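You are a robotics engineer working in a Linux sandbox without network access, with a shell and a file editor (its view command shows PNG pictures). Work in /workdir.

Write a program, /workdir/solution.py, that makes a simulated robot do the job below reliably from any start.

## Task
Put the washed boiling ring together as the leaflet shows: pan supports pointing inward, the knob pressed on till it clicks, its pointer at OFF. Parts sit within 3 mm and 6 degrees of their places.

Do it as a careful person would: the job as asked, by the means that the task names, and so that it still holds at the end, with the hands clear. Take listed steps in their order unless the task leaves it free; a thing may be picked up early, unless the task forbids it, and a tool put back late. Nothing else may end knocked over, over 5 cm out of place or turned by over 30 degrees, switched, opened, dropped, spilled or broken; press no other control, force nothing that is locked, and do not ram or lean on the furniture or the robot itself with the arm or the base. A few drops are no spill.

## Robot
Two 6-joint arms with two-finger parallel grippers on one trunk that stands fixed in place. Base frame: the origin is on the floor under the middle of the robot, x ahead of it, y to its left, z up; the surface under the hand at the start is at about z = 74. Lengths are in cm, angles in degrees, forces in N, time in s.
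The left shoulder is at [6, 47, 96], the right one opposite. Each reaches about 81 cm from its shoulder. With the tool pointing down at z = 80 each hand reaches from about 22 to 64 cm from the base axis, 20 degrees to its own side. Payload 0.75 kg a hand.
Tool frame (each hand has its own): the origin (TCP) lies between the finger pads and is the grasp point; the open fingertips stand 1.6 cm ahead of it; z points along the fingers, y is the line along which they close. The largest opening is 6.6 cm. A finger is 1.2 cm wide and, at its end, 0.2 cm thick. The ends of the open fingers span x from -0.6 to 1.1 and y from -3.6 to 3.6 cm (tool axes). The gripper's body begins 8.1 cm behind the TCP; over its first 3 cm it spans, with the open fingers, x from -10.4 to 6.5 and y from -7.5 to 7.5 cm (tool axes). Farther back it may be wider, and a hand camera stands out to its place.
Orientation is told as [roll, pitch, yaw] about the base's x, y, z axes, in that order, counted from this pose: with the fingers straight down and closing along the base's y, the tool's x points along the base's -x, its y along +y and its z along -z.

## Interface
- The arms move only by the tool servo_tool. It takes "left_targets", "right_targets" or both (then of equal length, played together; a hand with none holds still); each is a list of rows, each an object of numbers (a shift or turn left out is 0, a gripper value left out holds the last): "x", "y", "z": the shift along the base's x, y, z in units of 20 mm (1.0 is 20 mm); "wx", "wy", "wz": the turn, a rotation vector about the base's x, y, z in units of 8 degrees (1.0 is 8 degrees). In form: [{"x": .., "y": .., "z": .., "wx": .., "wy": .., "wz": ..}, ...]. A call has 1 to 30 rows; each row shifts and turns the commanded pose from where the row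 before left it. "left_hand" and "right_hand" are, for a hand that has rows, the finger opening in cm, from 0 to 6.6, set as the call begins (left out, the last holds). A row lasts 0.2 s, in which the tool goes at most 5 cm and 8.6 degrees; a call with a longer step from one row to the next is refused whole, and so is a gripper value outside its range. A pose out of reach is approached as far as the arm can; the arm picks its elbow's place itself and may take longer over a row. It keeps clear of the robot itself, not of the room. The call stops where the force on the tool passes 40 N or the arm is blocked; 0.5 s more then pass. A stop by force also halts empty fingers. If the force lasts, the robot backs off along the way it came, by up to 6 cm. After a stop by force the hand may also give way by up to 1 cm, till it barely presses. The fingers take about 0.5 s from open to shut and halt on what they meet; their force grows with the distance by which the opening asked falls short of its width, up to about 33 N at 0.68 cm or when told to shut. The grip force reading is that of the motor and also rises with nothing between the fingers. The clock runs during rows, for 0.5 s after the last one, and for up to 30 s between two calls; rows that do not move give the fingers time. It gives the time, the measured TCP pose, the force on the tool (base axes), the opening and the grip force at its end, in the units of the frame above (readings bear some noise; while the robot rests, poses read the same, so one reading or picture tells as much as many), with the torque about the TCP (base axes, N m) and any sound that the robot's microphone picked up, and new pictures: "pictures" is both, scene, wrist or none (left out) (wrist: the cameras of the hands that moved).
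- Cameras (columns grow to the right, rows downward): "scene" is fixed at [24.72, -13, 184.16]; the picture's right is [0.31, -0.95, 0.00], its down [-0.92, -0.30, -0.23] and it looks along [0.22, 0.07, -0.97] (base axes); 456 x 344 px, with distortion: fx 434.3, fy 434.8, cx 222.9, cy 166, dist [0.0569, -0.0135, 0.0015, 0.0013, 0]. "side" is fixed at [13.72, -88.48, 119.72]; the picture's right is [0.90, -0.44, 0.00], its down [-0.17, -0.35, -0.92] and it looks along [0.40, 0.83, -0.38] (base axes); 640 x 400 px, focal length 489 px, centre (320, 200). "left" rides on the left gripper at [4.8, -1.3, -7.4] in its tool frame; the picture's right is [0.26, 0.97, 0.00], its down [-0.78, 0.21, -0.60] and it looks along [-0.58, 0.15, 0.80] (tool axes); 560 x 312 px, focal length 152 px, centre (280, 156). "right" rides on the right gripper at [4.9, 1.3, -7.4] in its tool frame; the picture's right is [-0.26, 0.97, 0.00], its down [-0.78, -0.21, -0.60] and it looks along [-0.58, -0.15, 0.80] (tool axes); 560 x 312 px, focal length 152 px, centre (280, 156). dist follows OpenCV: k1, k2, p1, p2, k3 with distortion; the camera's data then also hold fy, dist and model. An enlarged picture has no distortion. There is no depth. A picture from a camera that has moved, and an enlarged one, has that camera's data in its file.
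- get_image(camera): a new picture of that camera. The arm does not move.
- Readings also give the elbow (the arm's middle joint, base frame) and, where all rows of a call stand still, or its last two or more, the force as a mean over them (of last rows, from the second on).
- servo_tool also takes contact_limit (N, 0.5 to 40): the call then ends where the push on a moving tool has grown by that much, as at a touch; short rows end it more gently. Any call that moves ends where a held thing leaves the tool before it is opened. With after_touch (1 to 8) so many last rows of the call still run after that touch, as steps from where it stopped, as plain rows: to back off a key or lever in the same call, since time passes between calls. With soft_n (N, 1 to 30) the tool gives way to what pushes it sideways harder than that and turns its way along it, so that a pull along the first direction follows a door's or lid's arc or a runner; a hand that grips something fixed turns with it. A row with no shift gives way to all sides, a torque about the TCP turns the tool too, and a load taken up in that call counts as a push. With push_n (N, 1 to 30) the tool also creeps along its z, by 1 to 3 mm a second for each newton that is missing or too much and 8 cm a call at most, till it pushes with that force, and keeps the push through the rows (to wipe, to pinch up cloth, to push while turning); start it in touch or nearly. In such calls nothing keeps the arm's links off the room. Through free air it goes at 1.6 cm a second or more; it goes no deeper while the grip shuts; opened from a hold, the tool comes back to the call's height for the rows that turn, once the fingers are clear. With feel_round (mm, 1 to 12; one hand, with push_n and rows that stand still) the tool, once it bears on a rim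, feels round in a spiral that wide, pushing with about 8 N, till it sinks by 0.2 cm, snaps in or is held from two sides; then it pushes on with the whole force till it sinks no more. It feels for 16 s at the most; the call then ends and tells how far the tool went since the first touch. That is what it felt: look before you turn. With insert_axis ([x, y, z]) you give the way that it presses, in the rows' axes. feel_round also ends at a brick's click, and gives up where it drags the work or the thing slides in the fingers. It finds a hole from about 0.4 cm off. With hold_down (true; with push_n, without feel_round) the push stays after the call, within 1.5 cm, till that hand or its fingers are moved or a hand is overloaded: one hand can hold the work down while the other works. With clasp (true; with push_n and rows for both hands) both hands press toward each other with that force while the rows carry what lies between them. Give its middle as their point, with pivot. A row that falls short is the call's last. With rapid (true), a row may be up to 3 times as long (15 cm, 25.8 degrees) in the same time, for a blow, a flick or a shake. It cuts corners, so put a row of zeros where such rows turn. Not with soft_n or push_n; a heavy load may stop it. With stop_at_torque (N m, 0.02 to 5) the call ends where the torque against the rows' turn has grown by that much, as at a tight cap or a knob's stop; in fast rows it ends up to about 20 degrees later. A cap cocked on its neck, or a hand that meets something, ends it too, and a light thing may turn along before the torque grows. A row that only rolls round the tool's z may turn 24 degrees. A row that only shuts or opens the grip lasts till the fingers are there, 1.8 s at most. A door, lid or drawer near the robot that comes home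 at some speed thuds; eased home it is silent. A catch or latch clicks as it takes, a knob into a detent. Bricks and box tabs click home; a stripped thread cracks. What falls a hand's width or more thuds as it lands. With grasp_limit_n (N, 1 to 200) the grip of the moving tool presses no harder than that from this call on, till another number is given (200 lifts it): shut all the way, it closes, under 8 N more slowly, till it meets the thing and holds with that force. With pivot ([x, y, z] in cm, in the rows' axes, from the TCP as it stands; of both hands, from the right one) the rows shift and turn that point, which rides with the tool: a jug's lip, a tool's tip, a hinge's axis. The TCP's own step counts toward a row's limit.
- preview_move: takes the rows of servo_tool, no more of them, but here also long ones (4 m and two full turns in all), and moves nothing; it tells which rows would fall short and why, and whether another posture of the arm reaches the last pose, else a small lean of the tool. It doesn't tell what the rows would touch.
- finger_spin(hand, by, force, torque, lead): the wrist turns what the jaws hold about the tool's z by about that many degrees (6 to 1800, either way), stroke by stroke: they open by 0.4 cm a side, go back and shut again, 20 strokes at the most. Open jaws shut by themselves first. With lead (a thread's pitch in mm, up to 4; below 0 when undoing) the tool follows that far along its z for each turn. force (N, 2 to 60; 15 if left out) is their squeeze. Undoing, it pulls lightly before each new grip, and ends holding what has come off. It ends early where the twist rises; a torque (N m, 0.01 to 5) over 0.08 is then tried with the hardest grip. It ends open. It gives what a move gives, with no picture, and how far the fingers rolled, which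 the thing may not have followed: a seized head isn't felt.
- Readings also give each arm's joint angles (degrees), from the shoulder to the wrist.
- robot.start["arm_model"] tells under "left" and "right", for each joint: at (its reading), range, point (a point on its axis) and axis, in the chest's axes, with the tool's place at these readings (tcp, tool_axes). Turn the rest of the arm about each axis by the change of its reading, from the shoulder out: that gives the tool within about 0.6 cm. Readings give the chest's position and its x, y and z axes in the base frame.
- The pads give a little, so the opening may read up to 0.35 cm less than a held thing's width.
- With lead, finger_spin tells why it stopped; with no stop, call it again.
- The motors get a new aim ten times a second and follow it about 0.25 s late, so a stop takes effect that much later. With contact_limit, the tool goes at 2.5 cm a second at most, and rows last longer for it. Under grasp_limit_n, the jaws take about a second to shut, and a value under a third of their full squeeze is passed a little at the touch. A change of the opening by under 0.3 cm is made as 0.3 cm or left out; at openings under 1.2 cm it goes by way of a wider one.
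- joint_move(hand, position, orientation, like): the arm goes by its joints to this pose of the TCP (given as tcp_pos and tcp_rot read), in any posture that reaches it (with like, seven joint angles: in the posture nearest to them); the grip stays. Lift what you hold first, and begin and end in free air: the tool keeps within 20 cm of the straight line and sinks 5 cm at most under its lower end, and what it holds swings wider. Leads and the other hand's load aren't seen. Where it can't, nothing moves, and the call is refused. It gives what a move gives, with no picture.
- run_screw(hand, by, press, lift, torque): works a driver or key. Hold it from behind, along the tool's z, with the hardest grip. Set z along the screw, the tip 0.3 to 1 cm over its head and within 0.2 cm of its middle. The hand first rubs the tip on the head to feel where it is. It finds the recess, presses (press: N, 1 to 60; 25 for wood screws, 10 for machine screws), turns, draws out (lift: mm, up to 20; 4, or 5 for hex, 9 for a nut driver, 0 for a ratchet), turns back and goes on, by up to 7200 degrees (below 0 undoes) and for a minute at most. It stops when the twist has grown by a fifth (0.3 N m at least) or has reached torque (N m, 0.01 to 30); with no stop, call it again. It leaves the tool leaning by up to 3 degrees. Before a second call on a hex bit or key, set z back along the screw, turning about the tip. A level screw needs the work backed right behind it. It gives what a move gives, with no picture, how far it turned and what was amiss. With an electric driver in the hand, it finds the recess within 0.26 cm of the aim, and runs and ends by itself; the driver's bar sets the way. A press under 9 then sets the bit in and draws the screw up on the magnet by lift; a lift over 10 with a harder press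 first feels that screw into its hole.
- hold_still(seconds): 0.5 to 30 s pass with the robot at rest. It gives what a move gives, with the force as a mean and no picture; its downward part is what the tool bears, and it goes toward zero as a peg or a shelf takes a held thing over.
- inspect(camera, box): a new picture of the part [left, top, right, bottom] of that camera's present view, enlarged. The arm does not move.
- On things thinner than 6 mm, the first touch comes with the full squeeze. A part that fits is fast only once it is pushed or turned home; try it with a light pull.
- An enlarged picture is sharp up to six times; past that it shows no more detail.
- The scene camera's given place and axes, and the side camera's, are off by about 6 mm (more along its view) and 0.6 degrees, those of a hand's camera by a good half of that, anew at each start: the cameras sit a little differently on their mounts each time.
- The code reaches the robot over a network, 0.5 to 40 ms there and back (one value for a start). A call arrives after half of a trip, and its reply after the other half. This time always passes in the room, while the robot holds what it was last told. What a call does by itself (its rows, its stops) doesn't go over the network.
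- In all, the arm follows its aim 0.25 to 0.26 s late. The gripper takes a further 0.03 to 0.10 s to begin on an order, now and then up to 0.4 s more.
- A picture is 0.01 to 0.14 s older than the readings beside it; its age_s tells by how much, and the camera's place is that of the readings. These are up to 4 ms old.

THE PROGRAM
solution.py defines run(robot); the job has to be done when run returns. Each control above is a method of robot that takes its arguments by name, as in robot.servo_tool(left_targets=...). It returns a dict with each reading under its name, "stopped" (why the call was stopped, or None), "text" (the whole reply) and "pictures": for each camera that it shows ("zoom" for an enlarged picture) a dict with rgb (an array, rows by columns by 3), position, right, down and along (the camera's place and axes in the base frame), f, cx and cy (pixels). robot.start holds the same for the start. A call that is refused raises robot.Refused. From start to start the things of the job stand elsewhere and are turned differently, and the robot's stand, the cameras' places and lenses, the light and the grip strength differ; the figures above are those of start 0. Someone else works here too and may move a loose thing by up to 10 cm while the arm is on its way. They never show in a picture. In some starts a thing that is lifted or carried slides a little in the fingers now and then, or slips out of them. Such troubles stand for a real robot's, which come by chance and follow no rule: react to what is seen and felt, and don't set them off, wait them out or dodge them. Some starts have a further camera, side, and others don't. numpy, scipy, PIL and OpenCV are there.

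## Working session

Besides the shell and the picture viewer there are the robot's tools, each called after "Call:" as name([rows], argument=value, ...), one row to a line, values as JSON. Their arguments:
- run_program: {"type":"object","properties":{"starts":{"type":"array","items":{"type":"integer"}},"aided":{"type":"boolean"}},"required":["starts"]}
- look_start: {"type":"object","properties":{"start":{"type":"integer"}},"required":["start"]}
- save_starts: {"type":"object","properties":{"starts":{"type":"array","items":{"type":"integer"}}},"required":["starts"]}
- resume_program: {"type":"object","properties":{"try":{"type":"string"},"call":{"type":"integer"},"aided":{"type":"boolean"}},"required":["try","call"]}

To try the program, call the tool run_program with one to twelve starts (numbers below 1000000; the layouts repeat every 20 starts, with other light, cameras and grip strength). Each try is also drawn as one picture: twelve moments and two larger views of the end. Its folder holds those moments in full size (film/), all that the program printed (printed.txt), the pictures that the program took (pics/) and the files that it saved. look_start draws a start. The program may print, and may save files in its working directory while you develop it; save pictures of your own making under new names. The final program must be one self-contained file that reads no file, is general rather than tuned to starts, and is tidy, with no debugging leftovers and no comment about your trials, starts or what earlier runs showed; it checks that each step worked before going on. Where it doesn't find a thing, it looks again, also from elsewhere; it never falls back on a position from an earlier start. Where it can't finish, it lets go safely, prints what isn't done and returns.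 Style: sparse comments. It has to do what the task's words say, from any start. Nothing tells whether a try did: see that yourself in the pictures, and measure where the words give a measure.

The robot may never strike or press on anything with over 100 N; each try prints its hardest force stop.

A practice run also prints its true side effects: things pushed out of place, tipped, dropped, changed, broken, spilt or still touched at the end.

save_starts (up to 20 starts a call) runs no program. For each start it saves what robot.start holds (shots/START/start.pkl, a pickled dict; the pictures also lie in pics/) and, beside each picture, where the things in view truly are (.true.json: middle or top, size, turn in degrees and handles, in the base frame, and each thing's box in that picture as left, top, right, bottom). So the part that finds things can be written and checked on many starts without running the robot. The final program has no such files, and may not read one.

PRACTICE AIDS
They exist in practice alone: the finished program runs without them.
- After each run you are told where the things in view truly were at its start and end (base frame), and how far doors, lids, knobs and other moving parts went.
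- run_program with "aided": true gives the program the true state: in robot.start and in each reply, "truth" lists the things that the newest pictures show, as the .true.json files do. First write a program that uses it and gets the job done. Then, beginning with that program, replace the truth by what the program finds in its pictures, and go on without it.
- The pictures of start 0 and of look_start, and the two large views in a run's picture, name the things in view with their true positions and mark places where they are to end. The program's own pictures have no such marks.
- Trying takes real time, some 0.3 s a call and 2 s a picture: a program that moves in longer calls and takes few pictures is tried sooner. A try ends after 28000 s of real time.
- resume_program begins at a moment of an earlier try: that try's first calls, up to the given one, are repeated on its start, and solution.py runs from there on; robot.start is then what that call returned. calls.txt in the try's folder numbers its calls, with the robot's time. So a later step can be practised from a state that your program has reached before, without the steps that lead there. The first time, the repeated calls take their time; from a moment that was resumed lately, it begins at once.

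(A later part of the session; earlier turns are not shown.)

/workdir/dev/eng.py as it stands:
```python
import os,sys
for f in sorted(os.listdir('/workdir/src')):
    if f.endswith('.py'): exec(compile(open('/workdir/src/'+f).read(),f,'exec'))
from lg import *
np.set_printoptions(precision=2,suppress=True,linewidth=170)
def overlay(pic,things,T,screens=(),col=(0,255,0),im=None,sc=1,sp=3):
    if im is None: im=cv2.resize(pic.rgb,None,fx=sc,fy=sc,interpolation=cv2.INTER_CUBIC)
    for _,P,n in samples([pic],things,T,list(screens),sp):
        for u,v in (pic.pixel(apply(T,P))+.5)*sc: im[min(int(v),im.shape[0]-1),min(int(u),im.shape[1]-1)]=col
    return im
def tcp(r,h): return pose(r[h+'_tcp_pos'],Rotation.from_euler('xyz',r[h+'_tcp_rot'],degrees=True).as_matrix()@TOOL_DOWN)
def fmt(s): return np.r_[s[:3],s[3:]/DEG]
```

```bash
cd /workdir; cat src/i_job.py
```

```text
# ---------------------------------------------------------------- the job

ORDER = STACK + [SUPPORT] * 4 + [KNOB]
GUIDES = {LARGE: HEAD, SMALL: HEAD, CAP: SMALL}
TOP = 74.
OFFSET_SPREAD = np.array([1.2, .5, .5, 3, 2, 3]) * DEG
BODY_SPREAD = np.array([1.5, 1.5, .3, DEG])
DRIFT = np.r_[[.05 * DEG] * 6, .02, .02, .005, .05 * DEG]


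def lacking(parts):
    """The kinds of the parts that aren't among these, in the leaflet's order."""
    kinds = [p.kind for p in parts]
    return [kind for i, kind in enumerate(ORDER) if ORDER[:i].count(kind) >= kinds.count(kind)]


class Job:
    """Keeps track of the parts, and of how far the arms' readings and the body's place may be off."""

    def __init__(self, robot):
        self.robot = robot
        self.arms = {hand: Arm(robot, hand) for hand in SIDE}
        self.cov = np.diag(np.r_[OFFSET_SPREAD, OFFSET_SPREAD, BODY_SPREAD] ** 2)
        self.body = self.body_in_scene = self.area = self.limit = None
        self.parts, self.calibrated = [], set()

    def table(self):
        return self.body.pose[2, 3] + TABLE if self.body else TOP

    def seated(self):
        return [p for p in self.parts if p.seat is not None]

    def undone(self):
        return lacking(self.seated())

    def missing(self):
        return lacking([p for p in self.parts if p.sure])

    def shift_body(self, place):
        self.body.pose = place
        for part in self.seated():
            part.pose = place @ part.seat

    # ---- seeing

    def screens(self, arm, without):
        """All else that may stand in the hand camera's way."""
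        eye = inv(arm.camera())
        things = [(p.kind.shapes, inv(arm.mount) @ arm.held if p is arm.load else eye @ p.pose)
                  for p in self.parts if p.sure and p not in without]
        return [arm.fingers()] + [(shapes, T) for shapes, T in things if norm(T[:3, 3]) < 45]

    def observe(self, arm, pictures, group, place, doubts):
        """Fits things whose place has these doubts; what is seen also corrects the offsets and the body's place."""
        index, on_body = np.r_[np.arange(6) + 6 * (arm.hand == 'right'), 12:16], group[0] is self.body

        def predict(d):
            camera = forward(arm.hand, arm.angles() + d[:6])[0] @ TIPS @ arm.mount
            return inv(camera) @ (place @ pose(d[6:9], yaw=d[9] / DEG) if on_body else pose(d[8] * UP) @ place)

        guess, H = predict(np.zeros(10)), np.zeros((6, 16))
        H[:, index] = np.transpose([change(guess, predict(d)) / 1e-4 for d in np.eye(10) * 1e-4])
        self.cov[index, index] += DRIFT ** 2
        cov = H @ self.cov @ H.T + carried(spread(.1, .25), inv(arm.tips()) @ place)
        fit = best_fit(pictures, [(p.kind.shapes, p.seat if on_body else ALONE) for p in group], guess,
                       [cov + doubt for doubt in doubts], self.screens(arm, group))
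        if fit.match < .5 or fit.count < 20:
            raise Trouble(f'the {group[0].kind.name} is not where it was')
        gain = self.cov @ H.T @ fit.prior
        d = gain @ change(guess, fit.pose)
        self.cov -= gain @ (np.linalg.inv(fit.prior) - fit.cov) @ gain.T
        for i, each in enumerate(self.arms.values()):
            each.offsets = each.offsets + d[6 * i:6 * i + 6]
        for part in self.parts[1:]:
            part.pose = pose(d[14] * UP) @ part.pose
        self.shift_body(self.body.pose @ pose(d[12:15], yaw=d[15] / DEG))
        return arm.camera() @ fit.pose

    def see_body(self, arm, pictures):
        return self.observe(arm, pictures, self.seated(), self.body.pose, [0])

    def see_part(self, arm, part, doubt):
        pictures = arm.look(corners(part))
        doubts = [part.kind.doubt(part.pose, cov) for cov in (doubt, spread([1.5, 1.5, .3], 3, 15))]
        part.pose = self.observe(arm, pictures, [part], part.pose, doubts)

    def apart(self, arm, pictures, body, front):
        """The pictures without the edges of the body and what sits on it, unless the front thing hides them."""
        behind = [(p.kind.shapes, inv(arm.camera()) @ body @ p.seat) for p in self.seated()]
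        return [p.without(behind, [arm.fingers(), front]) for p in pictures]

    def see_load(self, arm, pictures, body=None, fresh=False):
        """Finds the load in the hand; unless it is freshly taken, only a clearly better fit counts as a slide."""
        kind, guess = arm.load.kind, inv(arm.mount) @ arm.held
        if body is not None:
            pictures = self.apart(arm, pictures, body, (kind.shapes, guess))
        covs = [carried(spread([shift, shift / 3, shift], [tilt / 3, tilt], tilt / 3), pose([0, 0, .5]) @ arm.held)
                for shift, tilt in ((.15, 2) if fresh else (.04, .4), (.4, 6))]
        fit = best_fit(pictures, [(kind.shapes, ALONE)], guess, covs, [arm.fingers()], 2 * fresh)
        if fit.match < .45 or fit.count < 15:
            raise Trouble(f'the {kind.name} is not in the hand as it was')
        held = arm.mount @ fit.pose
        arm.held = held @ pose(yaw=-yaw_of(inv(arm.held) @ held) if kind.is_round else 0)

    def sight(self, arm, seat):
        """Looks at body and load; gives the seat's place."""
        pictures = arm.look(np.vstack([corners(arm.load, T) for T in (arm.tips() @ arm.held, self.body.pose @ seat)]))
        body = self.see_body(arm, pictures)
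        self.see_load(arm, pictures, body)
        return body @ seat

    def check(self, arm, part, seat):
        """Looks whether a part that was let go at this seat sits in it."""
        kind, part.pose = part.kind, self.body.pose @ seat
        pictures = arm.look(corners(part))
        body = self.see_body(arm, pictures)
        guess = inv(arm.camera()) @ body @ seat
        covs = [kind.doubt(seat, cov) for cov in (spread(.12, 1, 2), spread([.6, .6, .6], 6, 8))]
        fit = best_fit(self.apart(arm, pictures, body, (kind.shapes, guess)), [(kind.shapes, ALONE)], guess, covs,
                       self.screens(arm, [part]))
        if fit.match < .45:
            raise Trouble(f'the {kind.name} is not where it was put')
        miss = change(guess, fit.pose)
        part.pose = self.body.pose @ seat @ nudge(miss)
        foot = apply(nudge(miss), kind.points[kind.points[:, 2] == 0])
        if norm(miss[:2]) < .5 and abs(foot[:, 2]).max() < .5 and norm(miss[3:]) < 7 * DEG:
            part.seat = seat @ pose([*miss[:2] * kind.is_round, 0])
        else:
            raise Trouble(f'the {kind.name} does not sit in its seat')

    def calibrate(self, arm):
        """Looks at the body from three sides, and finds the fingertips in these pictures."""
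        toward = self.body.pose[:3, 3] - shoulder(arm.hand)
        bearing, views, found = np.arctan2(toward[1], toward[0]) / DEG, [], []
        fingers = inv(arm.mount)
        for swing, lean, roll, back in ((0, 10, 0, 12), (25, 30, 40, 8), (-25, 25, -40, 6)):
            T = (pose(self.body.pose[:3, 3] + 13 * UP, yaw=bearing + swing)
                 @ pose([-back, 0, 0], turn([0, -lean * DEG, 0]) @ turn(UP * roll * DEG) @ TOOL_DOWN))
            self.travel(arm, in_reach(arm.hand, T), OPEN)
            pictures = arm.look(apply(arm.tips(), box((-1, 1), (-4, 4), (-3, 0))))
            views.append((arm.reply, pictures))
            found.append(change(fingers, Fit(pictures, [(finger_shapes(OPEN), ALONE)], fingers,
                                             carried(spread([.25, .25, .45], .3), fingers)).pose))
        arm.mount = inv(fingers @ nudge(np.median(found, 0)))
        try:
            for arm.reply, pictures in views:
                self.see_body(arm, pictures)
        finally:
            arm.reply = views[-1][0]
        self.calibrated.add(arm)
        self.park(arm)

    def views(self):
        """Views from above: by the fixed camera, then by the hands' cameras."""
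        for arm in self.arms.values():
            self.park(arm)
        yield Survey(overhead(self.robot, 'scene', TOP)), True
        for hand in SIDE:
            for x, y in ((34, 26), (46, 34), (36, 0)):
                arm = self.take_turn(hand)
                self.travel(arm, in_reach(hand, pose([x, y * SIDE[hand], self.table() + 24], TOOL_DOWN)), OPEN)
                arm.reply = self.robot.hold_still(seconds=.5)
                yield Survey(overhead(self.robot, hand, self.table(), arm.camera())), False

    def find_body(self, survey, fixed):
        """Takes the body's place from a view, and brings the fixed camera's view in line with the hands' cameras."""
        place = survey.body(TOP, self.seated()[1:])
        if place is not None and self.body is None:
            self.body = Part(BODY, pose([*place[:2, 3], TOP - TABLE], yaw=yaw_of(place)))
            self.body.seat, self.parts = ALONE, [self.body]
        if place is not None and fixed:
            shift = ALONE if self.body_in_scene is None else inv(self.body_in_scene) @ place
            if self.body_in_scene is None or norm(shift[:2, 3]) > .8 or abs(yaw_of(shift)) > 2:
                self.shift_body(self.body.pose @ pose([*shift[:2, 3], 0], yaw=yaw_of(shift)))
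                self.cov[12:, 12:] += np.diag(np.array([.5, .5, 0, DEG]) ** 2)
                self.body_in_scene = place
        for arm in self.arms.values():
            if self.body and arm not in self.calibrated:
                self.calibrate(arm)
        if fixed and self.body_in_scene is not None:
            survey.correct(self.body.pose @ inv(self.body_in_scene))

    def examine(self, kind, guesses):
        """Looks at a place from two sides; the part is taken as found if one of the guessed poses is borne out."""
        hand, stations = viewpoints(apply(guesses[0], kind.middle))
        arm, views = self.take_turn(hand), []
        self.parts.append(Part(kind, guesses[0], sure=False))
        for tips in stations:
            self.travel(arm, tips, OPEN)
            pictures = arm.look(np.vstack([apply(T, kind.points) for T in guesses]))
            with suppress(Trouble):
                body = self.see_body(arm, pictures)
                pictures = self.apart(arm, pictures, body, (kind.shapes, inv(arm.camera()) @ guesses[0]))
            views.append((pictures, arm.camera(), self.screens(arm, [])))
        results = [(evidence, Part(kind, T, level=False)) for evidence, match, T in
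                   (cross_check(kind, guess, views) for guess in guesses) if match > .55 and evidence > 30]
        results = [r for r in results if not any(alike(r[1], p, 1.5, 20) for p in self.parts if p.sure)]
        if not results:
            return False
        part = max(results, key=lambda r: r[0])[1]
        part.failed = [hold for p in self.parts if alike(p, part) for hold in p.failed]
        self.parts.append(part)
        if kind is self.undone()[0] and kind is not KNOB:
            for seat in self.free_seats(kind):
                if alike(part, Part(kind, self.body.pose @ seat), .7, 7):
                    with suppress(Trouble):
                        self.check(arm, part, seat)
        return True

    def search(self, survey, kind):
        """Examines the likeliest places for the missing parts of this kind."""
        known = [p for p in self.parts if p.sure]
        guesses = [T for score, T in survey.anyhow(kind, known, self.limit) if score > .6]
        for _ in range(2 + self.missing().count(kind)):
            if guesses and kind in self.missing():
                away = norm(np.array([apply(T, kind.middle) for T in guesses]) - apply(guesses[0], kind.middle))
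                found = self.examine(kind, [T for T, d in zip(guesses, away) if d < 7][:24])
                if found:
                    away = norm(np.array([apply(T, kind.middle) for T in guesses]) - apply(self.parts[-1].pose, kind.middle))
                guesses = [T for T, d in zip(guesses, away) if d > 4]

    def survey(self):
        """Finds the body and the loose parts, looking from elsewhere while any is missing."""
        for survey, fixed in self.views():
            if fixed or self.body is None:
                self.find_body(survey, fixed)
            if self.body is None:
                continue
            if self.area is None:
                self.parts += survey.parts(ORDER, self.body)
                plan = np.vstack([corners(p)[:, :2] for p in self.parts])
                self.area, self.limit = ConvexHull(plan).equations, plan[:, 0].max() + 4
            elif fixed:
                for part in self.parts:
                    if part.sure and part.seat is None:
                        part.sure = survey.confirms(part, [p for p in self.parts if p.sure])
            for kind in dict.fromkeys(self.missing()):
                self.search(survey, kind)
            if not self.missing():
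                break
        self.parts = [p for p in self.parts if p.sure]
        if self.body is None:
            raise Trouble('the body of the boiling ring is not to be seen')

    # ---- moving

    def travel(self, arm, goal, gap=None):
        """Goes up, then across to a place above the goal, high enough to clear everything."""
        others, table = [p for p in self.parts if p is not arm.load], self.table()
        path = low_route(arm, goal, others, self.body.pose, self.area) if arm.load else None
        if path is not None:
            arm.line(forward(arm.hand, path[0])[0] @ TIPS, 1.)
            return arm.follow(path[1:], 1.5)

        def balls(tips):
            hand = arm_balls(arm.hand, tips, OPEN)
            return np.concatenate([hand, moved(arm.load.kind.balls, tips @ arm.held)], -2) if arm.load else hand

        def lowest(tips):
            return (balls(tips) @ [0, 0, 1, -1]).min() - table

        for level in np.arange(11, 32, 1.5):
            start, end = (pose(max(0, level - lowest(T)) * UP) @ T for T in (arm.tips(), goal))
            start = in_reach(arm.hand, start, arm.weight(), arm.strength)
            a, b = arm.solve(start), arm.solve(in_reach(arm.hand, end))
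            path = np.linspace(a, b, int(abs(b - a).max() / DEG / 3) + 2)
            tips = np.array([forward(arm.hand, q)[0] @ TIPS for q in path])
            if clearance(balls(tips), others).min() > 2.5 and lowest(tips) > 10:
                break
        if norm(change(arm.tips(), start)) > .3:
            arm.line(start, 1.5 if arm.load else 2.)
        arm.follow(path[1:], 2. if arm.load else 4., gap)

    def park(self, arm):
        goal = pose([20, 50 * SIDE[arm.hand], 106], TOOL_DOWN)
        if norm(change(arm.tips(), goal)) > 6:
            self.travel(arm, goal)

    def take_turn(self, hand):
        """The arm of this hand, once the other is out of its way."""
        for arm in self.arms.values():
            if arm.hand != hand:
                self.park(arm)
        return self.arms[hand]

    def take(self, arm, part, move):
        """Picks the part up; false if it lies too far from where the move was planned for."""
        grip, planned = move.grip, Part(part.kind, part.pose)
        askew = not part.kind.is_round and not np.allclose(move.turn, ALONE)
        arm.wide = OPEN if askew else grip.gap

        def goal():
            return part.pose @ move.turn @ grip.tips

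        self.travel(arm, goal() @ BACK, arm.wide)
        self.see_part(arm, part, spread([.7, .7, .15], .5, 5) if part.level else spread(.4, 2.5))
        if alike(planned, part, 1.5, 8):
            arm.line(goal() @ BACK)
            self.see_part(arm, part, spread([.25, .25, .2], .8 if part.level else 1.5, 2))
        if not alike(planned, part, 1.8, 10):
            return False
        arm.line(goal() @ pose([0, 0, -1.8]), 1.)
        arm.settle(goal() @ pose([0, 0, -1.8]), within=(.15, .3), tries=3)
        arm.line(pose(.15 * UP) @ goal(), .7)
        arm.settle(goal(), within=(.12, .12), tries=4)
        if norm((arm.tips() - goal())[:3, 3]) > .6:
            raise Trouble(f'the fingers did not get to the {part.kind.name}')
        arm.grip(0)
        if not grip.width - .4 < arm.gap() < grip.width + .3 or arm.empty():
            arm.grip(arm.wide)
            raise Trouble(f'the fingers did not shut on the {part.kind.name}')
        arm.load, arm.source = part, part.pose @ move.turn
        arm.held = inv(arm.tips()) @ arm.source
        arm.held[1, 3] -= apply(arm.held, grip.tips[:3, 3])[1]
        self.lift(arm)
        self.see_load(arm, arm.look(corners(part, arm.tips() @ arm.held)), fresh=True)
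        return True

    def lift(self, arm):
        """Lifts the load; one that is too heavy at this reach is first slid nearer, where there is room."""
        kind, tips = arm.load.kind, arm.tips()
        if arm.burden() > arm.strength:
            near = in_reach(arm.hand, tips, kind.weight, arm.strength - .4)
            there = Part(kind, near @ inv(tips) @ arm.source)
            if all(gap_between(there, p) > .5 for p in self.parts if p is not arm.load):
                arm.line(pose(.5 * UP) @ near, .5, touching=True)
                arm.source = there.pose
        arm.line(pose(3 * UP) @ arm.tips(), .7)

    def put_on(self, arm, seat, grip):
        """Lowers the load into its seat, feeling for the way in where it catches; false once it has left the grip."""
        kind = arm.load.kind
        guide = [p.seat for p in self.seated() if p.kind is GUIDES.get(kind)]
        aim = pose([*guide[0][:2, 3], 0]) @ seat if guide else seat

        def tips(height):
            return goal @ pose((height - kind.seat) * UP) @ inv(arm.held)

        def offset():
            return (inv(goal) @ arm.tips() @ arm.held)[:3, 3] + kind.seat * UP

        goal = self.body.pose @ aim
        self.travel(arm, tips(kind.entry + 2))
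        goal = self.sight(arm, aim)
        for attempt in range(5):
            if arm.slid(grip, 2):
                return False
            arm.line(tips(kind.entry + 1.2), 1.5)
            goal = self.sight(arm, aim)
            arm.settle(tips(kind.entry), arm.held[:3, 3], .5, (.1, .25), 4)
            goal = self.sight(arm, aim)
            if not arm.settle(tips(kind.entry), arm.held[:3, 3], .45, (.05, .28)) and attempt < 2:
                continue
            arm.heard, held, end = '', arm.held, max(kind.let_go(arm.held), kind.seat)
            level = end if kind.ledge else max(end - .1, kind.entry - .8)
            arm.dip(arm.held[:3, 3], goal[2, 3] - kind.seat + level, .6 if kind.ledge else .9)
            if end + .1 < offset()[2] < kind.entry - .3 and not kind.ledge:
                arm.line(tips(end - .2), .4, touching=True)
            if kind is KNOB and offset()[2] < end + .5:
                arm.push_home()
            goal = self.sight(arm, aim)
            # Feeling round shifts what lies loose under a guide, and turns a support in the fingers.
            if offset()[2] > end + .3 and not kind.ledge and (attempt > 1 or not (guide or kind is SUPPORT)):
                arm.feel()
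                self.cov[12:, 12:] += np.diag(np.array([.15, .15, 0, .5 * DEG]) ** 2)
                if kind is KNOB and offset()[2] < end + .5:
                    arm.push_home()
                goal = self.sight(arm, aim)
            centred = end < kind.entry - .4 or norm(offset()[:2]) < .12 + .03 * attempt
            if arm.clicked() if kind is KNOB else centred and offset()[2] < end + .3:
                return True
            # A support that has caught on the socket's rim tips toward where the room is.
            lean = (inv(held) @ arm.held)[:2, 2]
            if kind is SUPPORT and norm(lean) > .8 * DEG and norm(offset()[:2]) < .3:
                aim = aim @ pose([*.2 * lean / norm(lean), 0])
        raise Trouble(f'the {kind.name} does not go into its seat')

    def lay_down(self, arm, place):
        def miss():
            return (arm.tips() @ arm.held - place)[:3, 3]

        if norm(miss() * [2, 2, 1]) > 3 or norm(change(place, arm.tips() @ arm.held)[3:]) > 15 * DEG:
            above = pose(2 * UP) @ place @ inv(arm.held)
            self.travel(arm, above)
            arm.line(above)
            with suppress(Trouble):
                self.see_load(arm, arm.look(corners(arm.load, arm.tips() @ arm.held)))
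            arm.settle(place @ inv(arm.held), arm.held[:3, 3], .7, (.3, .3), 3)
        if norm(miss()) > 3.5:
            raise Trouble(f'the {arm.load.kind.name} did not get to where it was to be laid')
        with suppress(Trouble):
            arm.dip(arm.held[:3, 3], place[2, 3] - .2)
        arm.load.pose, arm.load.level = pose([*miss()[:2], 0]) @ place, True
        arm.load.sure &= tilt_of(place) < 8
        arm.release()

    def free_seats(self, kind):
        if kind is SUPPORT:
            free = [S for S in SOCKETS if all(norm((p.seat - S)[:3, 3]) > 2 for p in self.seated())]
            return [S for S in free if S[0, 3] > 0] or free
        return [pose(STEM + kind.seat * UP, yaw=90) if kind is KNOB else pose(kind.seat * UP)]

    def move_one(self, kind):
        """Brings a part of this kind to its seat, or to a stop on the way."""
        seats = [self.body.pose @ S for S in self.free_seats(kind)]
        planners = [Planner(p, seats, self.parts, self.body.pose, self.area)
                    for p in self.parts if p.kind is kind and p.seat is None]
        if not planners:
            raise Trouble(f'the {kind.name} is not to be seen')
        move = best_move(planners)
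        part, arm, body = move.planner.part, self.take_turn(move.hand), self.body.pose
        try:
            if not self.take(arm, part, move):
                return
            for _ in range(3):
                if arm.slid(move.grip):
                    move = best_move([move.planner], arm.hold())
                if not move.final:
                    return self.lay_down(arm, pose((self.body.pose - body)[2, 3] * UP) @ move.end)
                seat = inv(body) @ move.end
                if self.put_on(arm, seat, move.grip):
                    arm.release()
                    return self.check(arm, part, seat)
            raise Trouble(f'the {kind.name} keeps sliding in the fingers')
        except Trouble:
            part.sure = False
            raise
        finally:
            if part.seat is None and move.final:
                part.failed.append((move.hand, move.grip))

    def recover(self):
        """Lays down what a hand still holds, and draws the hands back."""
        for arm in self.arms.values():
            if arm.load and not arm.empty():
                place = arm.source
                if norm((arm.tips() @ arm.held - place)[:2, 3]) > 1.5:
                    place = Planner(arm.load, [], self.parts, self.body.pose, self.area).refuge(arm.hold(), place)
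                self.lay_down(arm, place)
            elif arm.load:
                arm.load.pose = arm.tips() @ arm.held
            arm.load = None
            if arm.tips()[2, 3] < self.table() + 20:
                arm.line(arm.tips() @ BACK, .8)

    def assemble(self):
        setbacks, sure = 0, False
        while self.undone() and setbacks < 10:
            before = len(self.undone())
            try:
                if not sure:
                    self.recover()
                    self.survey()
                if self.undone():
                    self.move_one(self.undone()[0])
                sure = not self.missing()
            except (Trouble, self.robot.Refused) as trouble:
                print(f'Looking again: {trouble}.')
                sure = False
            setbacks = 0 if len(self.undone()) < before else setbacks + 1
        with suppress(Trouble, self.robot.Refused):
            self.recover()
            for arm in self.arms.values():
                self.park(arm)


def run(robot):
    job = Job(robot)
    job.assemble()
    if job.undone():
        print('Not put on:', ', '.join(kind.name for kind in job.undone()))
    else:
        print('The boiling ring is put together.')
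```

```bash
cd /workdir; cat dev/dbg.py dev/x11.py dev/cfg.py dev/x10.py dev/mk.sh; ls runs | tail -8; grep -n 'Looking\|EXAMINE\|TAKE\|FAILED\|LAY\|PART\|FLIP' runs/037_start13/dbg.txt | tail -70 | cut -c1-220
```

```text
# ---- debugging layer
import sys
def _v(a,d=2): return '['+' '.join(f'{x:.{d}f}' for x in a)+']'
def _p(*a): print(*a,flush=True)
def _n(): return f'#{len(_R.log)-1}'
def _lean(g): return round(np.arccos(np.clip(-g.tips[2,2],-1,1))/DEG*(1 if g.tips[2,0]>0 else -1))
_F=Fit.__init__; _fits=[]
def _fit(s,pictures,things,guess,cov,screens=(),tries=3):
    _F(s,pictures,things,guess,cov,screens,tries); _fits.append(s); del _fits[:-4]
    if pictures[0].size[0]<1000 and sys._getframe(1).f_code.co_name!='cross_check':
        nm=lambda sh:next((k.name for k in list(NAMES.values()) if k.shapes is sh),'fingers')
        s.note=dict(call=len(_R.log)-1,n=len(pictures),things=[(nm(a),b) for a,b in things],screens=[(nm(a),b) for a,b in screens],guess=guess,cov=cov,pose=s.pose,match=s.match,count=s.count,quality=s.quality,gap=_R.last.get(_hand[0]+'_finger_gap'),used=False)
        _R.notes.append(s.note)
Fit.__init__=_fit
_BF=best_fit; _last=[None,'']
def best_fit(pictures,things,guess,covs,screens,tries=3):
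    f=_BF(pictures,things,guess,covs,screens,tries); f.note['used']=True; _last[0]=f
    _last[1]=f"{_n()} m={f.match:.2f} n={f.count} q="+'/'.join(f'{x.quality:.2f}' for x in _fits[-len(covs):])+(' WIDE' if len(covs)>1 and f is _fits[-1] else '')+f" d{_v(change(f.guess,f.pose)*[1,1,1,1/DEG,1/DEG,1/DEG],1)}"
    return f
_hand=['left']
def _truth(part,near):
    tp=true_parts(_R.last.get('truth',[])); c=[t for t in tp if t.kind is part.kind]
    if not c or not _B: return ''
    B=[t for t in tp if t.kind is BODY]; B=B[0].pose if B else _B[0]
    mid=lambda k:apply(near,[1.75*(k is SUPPORT),0,{DISH:.9,HEAD:2.5,LARGE:1.1,RING:.43,SMALL:1.7,CAP:.85,SUPPORT:4.15,KNOB:1.1}[k]])
    t=min(c,key=lambda t:norm(apply(inv(B),t.t['centre'])-mid(part.kind))); tc=apply(inv(B),t.t['centre'])
    return f" TRUE c{_v(tc)} err{_v(mid(part.kind)-tc)} tilt {t.t['tilt']}"+('' if part.kind.is_round else f" yaw {wrap(t.t['yaw']+180-yaw_of(B)):.0f}")
def _desc(T): return f"{_v(T[:3,3])} tilt {tilt_of(T):.1f} yaw {yaw_of(T):.1f}"
def _wrap(cls,name,after=None,before=None):
    f=getattr(cls,name)
    def g(s,*a,**k):
        if before: before(s,*a,**k)
        try: r=f(s,*a,**k)
        except Trouble as e:
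            if name.startswith('see') or name=='check': _p(f'   {name} FAILED',_last[1],_truth(a[1],inv(s.body.pose)@a[1].pose) if name in('check','see_part') else '')
            raise
        if after: after(s,r,*a,**k)
        return r
    setattr(cls,name,g)
def _sb(s,r,arm,*a,**k): _p('   body',_last[1])
def _sp(s,r,arm,part,*a,**k): T=inv(s.body.pose)@part.pose; _p('   part',_last[1],_desc(T),_truth(part,T))
def _sl(s,r,arm,pics,body=None,**k):
    T=inv(s.body.pose if body is None else body)@arm.tips()@arm.held
    _p('   load',_last[1],f'gap {arm.gap():.2f}',_desc(T),_truth(arm.load,T))
def _ck(s,r,arm,part,seat): T=inv(s.body.pose)@part.pose; _p('   CHECK',part.kind.name,'OK' if part.seat is not None else 'BAD',_last[1],_desc(T),_truth(part,T))
_wrap(Job,'see_body',_sb); _wrap(Job,'see_part',_sp); _wrap(Job,'see_load',_sl); _wrap(Job,'check',_ck)
_wrap(Arm,'look',before=lambda s,*a,**k:_hand.__setitem__(0,s.hand))
def _st(s,r,goal,point=(0,0,0),*a,**k): r or _p(f'   settle {r} {_n()}',_v(apply(s.tips(),point)-apply(goal,point)))
_wrap(Arm,'dip',lambda s,r,point,level,*a:_p(f'   dip {_n()} short {apply(s.tips(),point)[2]-level:.2f} F',_v(s.reply[s.hand+'_force'],0)))
_wrap(Arm,'settle',_st)
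def _ln(s,r,goal,*a,**k):
    if k.get('touching'): _p(f'   pressed {_n()}',_v((s.tips()-goal)[:3,3]),'F',_v(s.reply[s.hand+'_force'],0))
_wrap(Arm,'line',_ln)
def _sd(s,r,*a,**k):
    x=[l for l in s.reply['text'].split('\n') if 'hear' in l or 'first touch' in l]
    if x: _p('   SAID',_n(),x,'F',_v(s.reply[s.hand+'_force'],0))
_wrap(Arm,'send',_sd)
_wrap(Job,'take',before=lambda s,arm,part,m:_p(f"TAKE {part.kind.name} {arm.hand} lean {_lean(m.grip)} w {m.grip.width:.1f} cost {m.cost:.1f} {'' if m.final else 'RELAY '}"+('SKEW '+_v(change(ALONE,m.turn)[3:]/DEG,0) if not part.kind.is_round and not np.allclose(m.turn,ALONE) else '')+'at',_desc(part.pose),f"{_n()} t={_R.last['time']:.0f}"))
_wrap(Job,'put_on',before=lambda s,arm,seat,*a:_p(' SEAT',_desc(seat),_n()))
_wrap(Job,'lift',lambda s,r,arm:_p(f'   lifted {_n()} burden {burden(arm.hand,arm.tips(),arm.load.kind.weight):.2f} of {arm.strength:.2f}'))
_wrap(Job,'lay_down',before=lambda s,arm,place:_p(' LAY',_desc(place),_n()))
_wrap(Job,'calibrate',lambda s,r,arm:_p('CAL',arm.hand,_v(arm.offsets/DEG),_desc(s.body.pose),'true',_desc(_B[0]) if _B else ''))
def _sv(s,r):
    _p('SURVEY',_n(),f"t={_R.last['time']:.0f}",'; '.join(f"{p.kind.name[-7:]} {_v(apply(p.pose,p.kind.middle),1)}"+(f' tilt {tilt_of(p.pose):.0f}' if tilt_of(p.pose)>5 else '') for p in s.parts if p.seat is None))
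_wrap(Job,'survey',_sv)
_wrap(Survey,'parts',lambda s,r,wanted,*a:_p(f'  view {_n()} found {len(r)} of {len(wanted)}'))
_wrap(Survey,'anyhow',lambda s,r,kind,*a:_p(f'  anyhow {_n()} {kind.name}','; '.join(f'{c:.2f} {_v(apply(T,kind.middle),0)} {tilt_of(T):.0f}' for c,T in r[:4])))
_CC=cross_check; _cc=[]
def cross_check(*a): r=_CC(*a); _cc.append(r); return r
def _ex(s,r,kind,g):
    _p(f'  EXAMINE {_n()} {kind.name} {r}','; '.join(f'{e:.0f} m{m:.2f} {_v(apply(T,kind.middle),1)} {tilt_of(T):.0f}' for e,m,T in sorted(_cc,key=lambda c:-c[0])[:3:2]),_truth(s.parts[-1],inv(s.body.pose)@s.parts[-1].pose)); _cc.clear()
_wrap(Job,'examine',_ex)
def _save(s,*a,**k):
    d=dict(limit=s.limit,flags=[(p.sure,p.level) for p in s.parts],cov=s.cov,body_in_scene=s.body_in_scene,area=s.area,parts=[(p.kind.name,p.pose,p.seat) for p in s.parts],
      arms={h:dict(offsets=a.offsets,bias=a.bias,aim=a.aim,mount=a.mount,wide=a.wide,held=a.held,source=a.source,load=s.parts.index(a.load) if a.load in s.parts else None) for h,a in s.arms.items()})
    _R.notes.append(dict(call=-1,state=_pk.dumps(d),at=len(_R.log)-1))
for _m in ('move_one','recover','put_on'): _wrap(Job,_m,before=_save)
def restore(R,blob):
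    d=_pk.loads(blob); s=Job(R); s.cov,s.body_in_scene,s.area=d['cov'],d['body_in_scene'],d['area']
    for n,T,seat in d['parts']: s.parts.append(Part(NAMES[n],T)); s.parts[-1].seat=seat
    s.limit=d.get('limit',68)
    for p,f in zip(s.parts,d.get('flags',[])): p.sure,p.level=f
    s.body=s.parts[0]; s.calibrated=set(s.arms.values())
    for h,a in d['arms'].items():
        s.arms[h].__dict__.update(a); s.arms[h].load=None if a['load'] is None else s.parts[a['load']]
    return s
_run=run
def _main(R): _run(R)
def run(robot):
    global _R,_B
    import traceback
    _R=Recorder(robot); _B=[t.pose for t in true_parts(robot.start.get('truth',[])) if t.kind is BODY]
    real=sys.stdout; sys.stdout=open('dbg.txt','w'); t0=_tm.process_time()
    try: _main(_R)
    except Exception: print(traceback.format_exc())
    finally: sys.stdout.close(); sys.stdout=real; _R.dump()
    print(''.join(l[:110].rstrip()+'\n' for l in open('dbg.txt') if l.startswith(('Looking','Not put','The boil','Traceback')) or ' BAD ' in l),f'cpu {_tm.process_time()-t0:.0f}')
# turns parts over on purpose before they are put on
def _main(R):
    J=Job(R); mo=J.move_one; left=dict(FLIP)
    def move_one(kind):
        if kind not in left: return mo(kind)
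        want=left.pop(kind); part=[p for p in J.parts if p.kind is kind and p.seat is None][0]
        P=Planner(part,[ALONE],J.parts,J.body.pose,J.area); rng=np.random.RandomState(2); best=(np.inf,)
        spots=free_spots(part,P.others,J.body.pose,J.area); spots=spots[spots[:,2,3]<78][:25]
        places=np.array([pose(spots[i%len(spots)][:3,3]+1.5*UP,yaw=rng.uniform(0,360))@kind.resting(pose(rot=turn([0,rng.uniform(70,125)*DEG*rng.choice([-1,1]),0]) if kind is not SUPPORT else turn([rng.choice([-1,1])*rng.uniform(25,60)*DEG,0,0]))) for i in range(150 if kind.is_round else 2000)])
        cost=P.costs(P.holds,places)+np.array([c for c,_ in P.takes])[:,None,None]+np.array([abs(tilt_of(T)-want)/1.5 for T in places])[:,None]
        i,j,k=np.unravel_index(cost.argmin(),cost.shape); m=Move(cost.min(),P,*P.holds[i],P.takes[i][1],places[j]@P.turns[k],False)
        arm=J.take_turn(m.hand)
        if not J.take(arm,part,m): left[kind]=want; return
        goal=m.end@inv(arm.held); J.travel(arm,goal); arm.line(goal); part.pose=m.end; arm.release(); part.sure=False
        raise Trouble(f'FLIP {kind.name} at tilt {tilt_of(m.end):.0f}')
    J.move_one=move_one; J.assemble(); print('Not put on',[k.name for k in J.undone()])
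FLIP={HEAD:110,LARGE:110,SMALL:120,CAP:110,SUPPORT:45,KNOB:120}
# deliberate drops at random points of the carry
def _main(R):
    rng=np.random.RandomState(int(abs(_B[0][0,3]*1000+_B[0][1,3]*77))+SEED); left={k:n for k,n in DROPS.items()}
    J=Job(R); tr=J.travel
    def travel(arm,goal,gap=None):
        k=arm.load.kind if arm.load else None
        if not left.get(k) or not arm.load.sure or not arm.load.level: return tr(arm,goal,gap)
        f=arm.follow
        def follow(path,speed=3.,gap=None,touching=False):
            if len(path)==35:
                left[k]-=1; u=rng.uniform(*SPAN); f(path[:max(1,int(u*len(path)))],speed); T=inv(J.body.pose)@arm.tips()@arm.held
                arm.grip(min(6.6,arm.gap()+1.6)); arm.line(arm.tips()@BACK); arm.grip(0); raise Trouble(f'DROP {k.name} at {_v(T[:3,3],0)}')
            f(path,speed,gap,touching)
        arm.follow=follow
        try: tr(arm,goal,gap)
        finally: arm.follow=f
    J.travel=travel; J.assemble(); print('Not put on',[k.name for k in J.undone()])
#!/bin/bash
# usage: mk.sh [extra files]; builds solution.py from src plus the given dev files
cd /workdir; cat src/*.py > solution.py; for f in "$@"; do cat dev/$f >> solution.py; done
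033_start14
033_start15
033_start17
033_start18
034_start110
035_start110
036_start11
037_start13
11:TAKE drip dish left lean -7 w 0.3 cost 0.3 at [37.29 34.23 73.81] tilt 0.6 yaw -0.0 #43 t=88
29:TAKE burner head left lean -56 w 2.6 cost 4.8 RELAY at [60.16 25.11 74.00] tilt 0.4 yaw -0.0 #92 t=154
34:Looking again: FLIP burner head at tilt 111.
38:  EXAMINE #140 burner head True 430 m0.84 [35.2 22.4 76.5] 0; 429 m0.84 [35.2 22.4 76.5] 0  TRUE c[-17.24 19.43 -4.50] err[-0.19 -0.06 0.01] tilt 0
40:TAKE burner head left lean -28 w 2.6 cost 0.6 at [35.22 22.43 74.03] tilt 0.0 yaw 53.4 #140 t=252
59:TAKE large flame crown right lean -49 w 1.8 cost 6.9 RELAY at [35.76 -19.70 74.08] tilt 0.3 yaw -0.0 #194 t=333
64:Looking again: FLIP large flame crown at tilt 112.
68:  EXAMINE #243 large flame crown True 453 m0.89 [34.3 -18.4 75.2] 0; 452 m0.89 [34.3 -18.4 75.2] 0  TRUE c[-15.89 -21.56 -5.90] err[-0.12 0.10 0.03] tilt 0
70:TAKE large flame crown right lean -28 w 1.8 cost 2.7 at [34.28 -18.44 74.10] tilt 0.2 yaw 106.4 #243 t=440
88:TAKE cover ring right lean -28 w 1.7 cost 1.5 at [63.43 -20.43 74.19] tilt 0.4 yaw -0.0 #294 t=515
112:TAKE small flame crown left lean -56 w 4.6 cost 12.8 RELAY at [57.97 38.38 74.07] tilt 0.0 yaw 0.0 #357 t=594
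117:Looking again: FLIP small flame crown at tilt 107.
121:  EXAMINE #404 small flame crown True 139 m0.73 [33.6 27.2 76.3] 85; 139 m0.72 [33.6 27.2 76.3] 85  TRUE c[-18.99 24.14 -4.80] err[-0.22 -0.17 -0.05] tilt 85
123:TAKE small flame crown left lean -49 w 4.6 cost 2.7 at [33.96 25.59 76.14] tilt 85.4 yaw 97.5 #404 t=677
137:   see_body FAILED #442 m=0.49 n=1073 q=0.33 d[0.0 -0.0 -0.0 0.0 0.1 -0.6] 
138:Looking again: the body is not where it was.
139: LAY [38.67 27.99 74.14] tilt 0.0 yaw -129.6 #442
145:  EXAMINE #480 small flame crown True 176 m0.77 [38.9 28.0 75.8] 0; 175 m0.76 [38.9 28.0 75.8] 0  TRUE c[-13.73 25.12 -5.30] err[-0.02 -0.04 -0.08] tilt 0
147:TAKE small flame crown left lean -28 w 4.6 cost 0.9 at [38.91 28.02 74.09] tilt 0.4 yaw 105.0 #480 t=824
165:TAKE burner cap left lean -56 w 5.0 cost 6.8 RELAY at [71.68 29.40 74.17] tilt 0.1 yaw -0.0 #525 t=887
166:   see_part FAILED #530 m=0.00 n=0 q=0.00/0.00 d[0.0 0.0 0.0 0.0 0.0 0.0]  TRUE c[18.46 28.11 -6.20] err[0.36 0.10 0.04] tilt 0
167:Looking again: the burner cap is not where it was.
169:TAKE burner cap left lean -35 w 5.0 cost 1.4 at [71.68 29.40 74.17] tilt 0.1 yaw -0.0 #542 t=906
186:TAKE pan support right lean -7 w 0.8 cost 2.1 RELAY at [35.28 -32.54 74.17] tilt 0.1 yaw 97.3 #594 t=992
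188:   see_part FAILED #602 m=0.48 n=151 q=0.13/0.33 WIDE d[0.1 2.2 0.1 1.6 4.2 3.0]  TRUE c[-10.41 -34.39 -6.30] err[-4.40 0.88 3.43] tilt 95 yaw 91
189:Looking again: the pan support is not where it was.
191:   see_body FAILED #618 m=0.22 n=8 q=0.19 d[-0.0 -0.1 -0.1 -0.1 0.1 -0.1] 
192:   see_body FAILED #623 m=0.00 n=0 q=0.00 d[0.0 0.0 0.0 0.0 0.0 0.0] 
193:  EXAMINE #623 pan support True 187 m0.98 [38.9 -31.4 74.9] 95; 186 m0.98 [38.9 -31.4 74.9] 95  TRUE c[-10.41 -34.39 -6.30] err[-0.37 0.24 0.02] tilt 95 yaw 91
195:   see_body FAILED #633 m=0.00 n=0 q=0.00 d[0.0 0.0 0.0 0.0 0.0 0.0] 
196:  EXAMINE #633 pan support True 172 m0.96 [29.4 -30.7 74.8] 92; 172 m0.97 [29.4 -30.7 74.8] 92  TRUE c[-20.04 -34.19 -6.30] err[-0.21 0.23 -0.06] tilt 95 yaw 94
198:TAKE pan support right lean -39 w 4.4 cost 2.3 at [49.02 -33.46 74.16] tilt 0.4 yaw 71.0 #633 t=1080
200:   see_part FAILED #641 m=0.39 n=301 q=0.24/0.31 WIDE d[0.8 -0.2 0.7 5.7 3.4 -30.2]  TRUE c[0.32 -32.72 -2.80] err[-0.74 -1.12 0.08] tilt 16 yaw 76
201:Looking again: the pan support is not where it was.
203:   see_body FAILED #660 m=0.50 n=1 q=0.44 d[0.0 0.1 0.2 0.1 -0.1 0.0] 
205:  EXAMINE #665 pan support True 203 m0.86 [46.8 -27.9 74.9] 96; 203 m0.86 [46.8 -27.9 74.9] 96  TRUE c[-2.81 -30.38 -6.30] err[-0.26 0.10 0.02] tilt 95 yaw 58
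207:TAKE pan support right lean -39 w 4.4 cost 2.8 at [56.44 -34.77 74.17] tilt 0.5 yaw 82.8 #665 t=1181
210:TAKE pan support right lean -39 w 4.4 cost 3.1 at [56.35 -34.71 74.65] tilt 14.3 yaw 85.8 #675 t=1227
211:   see_part FAILED #680 m=0.17 n=316 q=0.12/0.16 d[-0.9 0.2 -0.3 3.3 -0.6 -12.2]  TRUE c[6.19 -32.12 -4.50] err[0.73 -1.75 1.57] tilt 65 yaw 104
212:Looking again: the pan support is not where it was.
214:   see_body FAILED #697 m=0.50 n=1 q=0.36 d[0.0 0.0 0.0 0.0 -0.0 0.0] 
216:  EXAMINE #702 pan support True 228 m0.94 [55.7 -30.2 76.5] 65; 37 m0.50 [56.7 -30.9 75.6] 21  TRUE c[6.19 -32.12 -4.50] err[-0.24 -0.04 -0.18] tilt 65 yaw 104
218:TAKE pan support right lean -42 w 0.8 cost 4.8 RELAY at [56.52 -34.66 76.29] tilt 64.6 yaw 101.1 #702 t=1313
223: LAY [51.35 -20.12 74.17] tilt 0.0 yaw 82.0 #719
226:TAKE pan support right lean -39 w 4.4 cost 2.1 at [51.66 -20.12 74.17] tilt 0.0 yaw 82.0 #733 t=1379
227:   see_part FAILED #740 m=0.00 n=0 q=0.00/0.00 d[0.0 0.0 0.0 0.0 0.0 0.0]  TRUE c[1.69 -20.64 -2.90] err[-0.09 0.12 0.05] tilt 0 yaw 86
228:Looking again: the pan support is not where it was.
232:  EXAMINE #763 pan support True 252 m0.88 [52.0 -18.5 78.1] 0; 100 m0.48 [52.9 -18.6 77.5] 14  TRUE c[1.69 -20.64 -2.90] err[-0.04 0.07 -0.18] tilt 0 yaw 86
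234:TAKE pan support right lean -39 w 4.4 cost 3.1 at [51.78 -20.17 73.95] tilt 0.5 yaw 83.1 #763 t=1479
236:   see_part FAILED #771 m=0.26 n=345 q=0.18/0.20 d[0.1 -0.6 -0.1 0.4 -0.9 0.0]  TRUE c[1.49 -20.75 -4.50] err[0.27 0.13 1.37] tilt 65 yaw 113
237:Looking again: the pan support is not where it was.
241:  EXAMINE #795 pan support True 237 m0.94 [51.3 -18.8 76.4] 65; 237 m0.94 [51.3 -18.8 76.4] 65  TRUE c[1.10 -20.97 -4.50] err[-0.04 0.01 -0.27] tilt 65 yaw 122
243:TAKE pan support right lean -49 w 0.8 cost 5.4 RELAY at [53.50 -22.73 76.22] tilt 64.7 yaw 118.5 #795 t=1572
248: LAY [39.86 6.33 81.18] tilt 0.0 yaw 103.9 #812
251:TAKE pan support right lean -39 w 4.4 cost 1.8 at [40.06 6.56 81.18] tilt 0.0 yaw 103.9 #826 t=1641
254:TAKE pan support left lean 40 w 4.4 cost 2.2 at [40.72 6.74 81.38] tilt 13.7 yaw 116.2 #839 t=1690
```

```bash
cd /workdir/dev; cat c2.py vw.py st.py x8.py; python c2.py 037_start13 right 585 642; sed -n 180,200p ../runs/037_start13/dbg.txt | cut -c1-220
```

```text
import sys
from eng import *
n,h,a,b=sys.argv[1],sys.argv[2],int(sys.argv[3]),int(sys.argv[4]); L=load(n)
last=None
for i in range(a,b+1):
    name,_,k,r=L[i]
    if name!='servo_tool' or h+'_targets' not in k: continue
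    rows=k[h+'_targets']; s=np.sum([[x.get(c,0) for c in('x','y','z','wx','wy','wz')] for x in rows],0)*[2,2,2,8,8,8]
    q,m=joints(h,tcp(r,h))
    print(i,len(rows),s.round(2),'->',np.array(r[h+'_tcp_pos']),'q',(q/DEG).round(2),'margin %.2f'%m,np.round(r[h+'_force']),'REACH' if 'out of reach' in r['text'] else '')
from eng import *
import sys
exec(open('truth.py').read())
def notes(n): return [N for N in pickle.load(open(rundir(n)+'/notes.pkl','rb')) if N['call']>=0]
def shp(l,gap): return [(finger_shapes(gap) if a=='fingers' else NAMES[a].shapes,b) for a,b in l]
def npics(L,N): 
    c=N['call']; out=[]
    while L[c][0] in('inspect','get_image'): out.insert(0,Picture(list(L[c][3]['pictures'].values())[0])); c-=1
    return out
def draw(L,NS,call,which=-1,raw=False):
    ns=[N for N in NS if N['call']==call and N.get('used',True)]; p=npics(L,dict(call=call))[which]; im=p.rgb.copy()
    if raw: im=(255*(im/255.)**.6).astype(np.uint8)
    for N,col in zip(ns,[(0,255,0),(255,0,255),(0,255,255)]):
        if not raw: overlay(p,shp(N['things'],N['gap']),N['pose'],shp(N['screens'],N['gap']),col,im)
    cv2.putText(im,str(call),(4,16),0,.55,(255,255,0),2); return im
if __name__=='__main__':
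    ims=[]
    for a in sys.argv[1:]:
        if 'start' in a: L=load(a); NS=notes(a)
        else: ims.append(draw(L,NS,int(a.strip('wr')),0 if 'w' in a else -1,'r' in a))
    mosaic(ims,2 if len(ims)<7 else 3,scale=1.3 if len(ims)<7 else .9)
# usage: st.py run call -> writes dev/state.py with the Job state saved at that call
import sys,pickle,glob
NS=pickle.load(open(glob.glob(f'/workdir/runs/{sys.argv[1]}')[0]+'/notes.pkl','rb'))
S=[N for N in NS if N['call']<0]
if len(sys.argv)<3: print([N['at'] for N in S])
else: open('/workdir/dev/state.py','w').write('BLOB='+repr([N for N in S if N['at']==int(sys.argv[2])][-1]['state'])+'\n')
def _main(R):
    J=restore(R,BLOB); J.survey=lambda f=J.survey,n=[0]:(n.append(1),f() if len(n)>2 else None); J.assemble()
    print('Not put on',[k.name for k in J.undone()])
595 28 [ 24.74  21.88 -24.37   9.37   2.82 110.39] -> [ 41.83 -29.62  82.55] q [ 23.39  22.04 107.55   6.4   50.92 -82.72] margin 20.17 [-6. -3.  1.] 
599 8 [-7.18 -2.76  1.11  1.1  -2.   -3.2 ] -> [ 35.09 -32.18  83.4 ] q [ 23.87   9.37 125.99   7.55  42.72 -80.76] margin 27.92 [ 6.  3. -3.] 
603 8 [-0.6  -1.3   3.85 -0.62 -0.84 -0.9 ] -> [ 34.57 -33.17  87.38] q [ 23.14   1.85 126.27   5.71  48.62 -79.02] margin 28.05 [ 6.  3. -4.] 
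604 25 [ -21.58  -16.58   16.47   -6.55    3.05 -103.08] -> [ 13.15 -49.61 104.59] q [ -8.72 -56.64 133.07  -4.41 103.3   -5.45] margin 31.13 [2. 0. 2.] 
615 26 [ 33.21  20.39 -22.54   0.98   1.95  31.25] -> [ 45.61 -29.48  81.41] q [25.32 29.97 96.14 -3.78 57.08  0.78] margin 15.83 [-8. -3.  2.] 
619 6 [-1.18 -0.61  6.27  0.57 -1.32 -0.1 ] -> [ 45.08 -29.93  86.93] q [25.21 22.76 96.14 -3.87 63.27  0.35] margin 15.88 [ 8.  4. -4.] 
620 27 [ -6.17   0.05  -0.87  -9.76 -18.59 -53.03] -> [ 38.82 -30.03  86.43] q [ 37.4   15.47 111.48 -22.11  59.08  77.85] margin 21.74 [ 8.  5. -2.] 
624 3 [-0.12  0.04  1.34  0.55 -0.15  0.11] -> [ 38.52 -30.11  87.42] q [ 37.43  13.77 111.68 -21.48  60.23  77.04] margin 21.82 [ 1.  1. -4.] 
625 28 [-8.41 -0.42 -2.91  9.75 17.57 67.8 ] -> [ 30.29 -30.27  85.24] q [ 35.33   2.62 130.44  -1.57  46.24  -4.38] margin 29.93 [ 5.  4. -2.] 
629 3 [-0.13 -0.2   1.75  0.15 -0.57 -0.26] -> [ 29.87 -30.62  86.67] q [ 35.25  -0.24 130.48  -1.51  49.16  -4.56] margin 29.94 [ 0.  2. -4.] 
630 30 [ -0.86   1.18   0.43  -9.68 -19.18 -59.39] -> [ 29.17 -29.72  87.43] q [ 50.08   2.3  128.39 -23.48  57.04  84.34] margin 29.00 [-3. -4. -0.] 
634 17 [ 20.29  -4.29   3.64  -5.49 -37.93  -2.32] -> [ 49.26 -33.89  90.96] q [ 34.84  14.74 118.27 -75.51  46.16 118.5 ] margin 24.56 [-6. -2.  1.] 
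638 10 [-0.03  3.65 -9.95  0.54  6.06 11.58] -> [ 50.21 -29.65  83.12] q [ 35.6   26.14 118.14 -92.96  35.66 132.67] margin 22.49 [-2. -3. 19.] 
642 9 [-3.17  0.64  2.57  1.63  0.44  0.72] -> [ 46.47 -29.49  83.07] q [ 38.49  22.04 123.39 -86.95  35.13 129.55] margin 24.79 [ 5.  4. -6.] 
   load #574 m=0.83 n=191 q=0.52/0.51 d[-0.0 -0.0 0.0 -0.1 0.1 0.0] gap 4.88 [0.21 -0.07 6.73] tilt 0.2 yaw -30.0  TRUE c[0.41 -0.07 7.50] err[-0.19 0.00 0.08] tilt 1
   dip #581 short 0.12 F [-3 5 7]
   body #584 m=0.63 n=1322 q=0.42 d[0.0 -0.0 -0.1 0.1 0.1 -0.0]
   load #584 m=0.84 n=239 q=0.55/0.54 d[0.0 0.0 0.0 -0.1 -1.4 -0.0] gap 4.88 [0.06 -0.11 5.61] tilt 0.9 yaw -29.8  TRUE c[0.21 -0.08 6.30] err[-0.16 -0.02 0.16] tilt 0
   body #592 m=0.62 n=1633 q=0.41 d[-0.0 0.0 0.0 0.3 0.3 -0.0]
   CHECK burner cap OK #592 m=0.95 n=203 q=0.70/0.70 d[0.1 -0.1 0.0 0.1 -0.3 -0.0] [0.04 -0.12 5.53] tilt 0.3 yaw -30.0  TRUE c[0.21 -0.18 6.40] err[-0.18 0.06 -0.02] tilt 0
TAKE pan support right lean -7 w 0.8 cost 2.1 RELAY at [35.28 -32.54 74.17] tilt 0.1 yaw 97.3 #594 t=992
   part #598 m=0.88 n=229 q=0.69/0.69 d[0.3 0.1 -0.0 -0.0 -0.2 -0.1] [-14.51 -35.21 -7.03] tilt 0.3 yaw 100.1  TRUE c[-14.45 -33.70 -2.90] err[-0.36 0.19 0.03] tilt 0 yaw 101
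   see_part FAILED #602 m=0.48 n=151 q=0.13/0.33 WIDE d[0.1 2.2 0.1 1.6 4.2 3.0]  TRUE c[-10.41 -34.39 -6.30] err[-4.40 0.88 3.43] tilt 95 yaw 91
Looking again: the pan support is not where it was.
  anyhow #614 pan support 1.38 [39 -32 75] 95; 1.37 [39 -32 76] 86; 1.37 [39 -32 76] 103; 1.36 [29 -31 75] 93
   see_body FAILED #618 m=0.22 n=8 q=0.19 d[-0.0 -0.1 -0.1 -0.1 0.1 -0.1] 
   see_body FAILED #623 m=0.00 n=0 q=0.00 d[0.0 0.0 0.0 0.0 0.0 0.0] 
  EXAMINE #623 pan support True 187 m0.98 [38.9 -31.4 74.9] 95; 186 m0.98 [38.9 -31.4 74.9] 95  TRUE c[-10.41 -34.39 -6.30] err[-0.37 0.24 0.02] tilt 95 yaw 91
   body #628 m=0.82 n=226 q=0.59 d[-0.1 -0.1 0.1 0.2 0.0 -0.0]
   see_body FAILED #633 m=0.00 n=0 q=0.00 d[0.0 0.0 0.0 0.0 0.0 0.0] 
  EXAMINE #633 pan support True 172 m0.96 [29.4 -30.7 74.8] 92; 172 m0.97 [29.4 -30.7 74.8] 92  TRUE c[-20.04 -34.19 -6.30] err[-0.21 0.23 -0.06] tilt 95 yaw 94
SURVEY #633 t=1080 knob [46.3 -19.8 75.3]; support [56.6 -33.0 78.3]; support [49.6 -31.8 78.3]; support [38.9 -31.4 74.9] tilt 95; support [29.4 -30.7 74.8] tilt 92
TAKE pan support right lean -39 w 4.4 cost 2.3 at [49.02 -33.46 74.16] tilt 0.4 yaw 71.0 #633 t=1080
   part #637 m=0.91 n=44 q=0.67/0.67 d[0.1 0.3 0.2 -0.3 -0.1 -0.5] [-0.88 -35.52 -6.88] tilt 0.7 yaw 73.5  TRUE c[-0.03 -33.84 -2.90] err[-0.40 -0.00 0.18] tilt 0 yaw 74
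   see_part FAILED #641 m=0.39 n=301 q=0.24/0.31 WIDE d[0.8 -0.2 0.7 5.7 3.4 -30.2]  TRUE c[0.32 -32.72 -2.80] err[-0.74 -1.12 0.08] tilt 16 yaw 76
```

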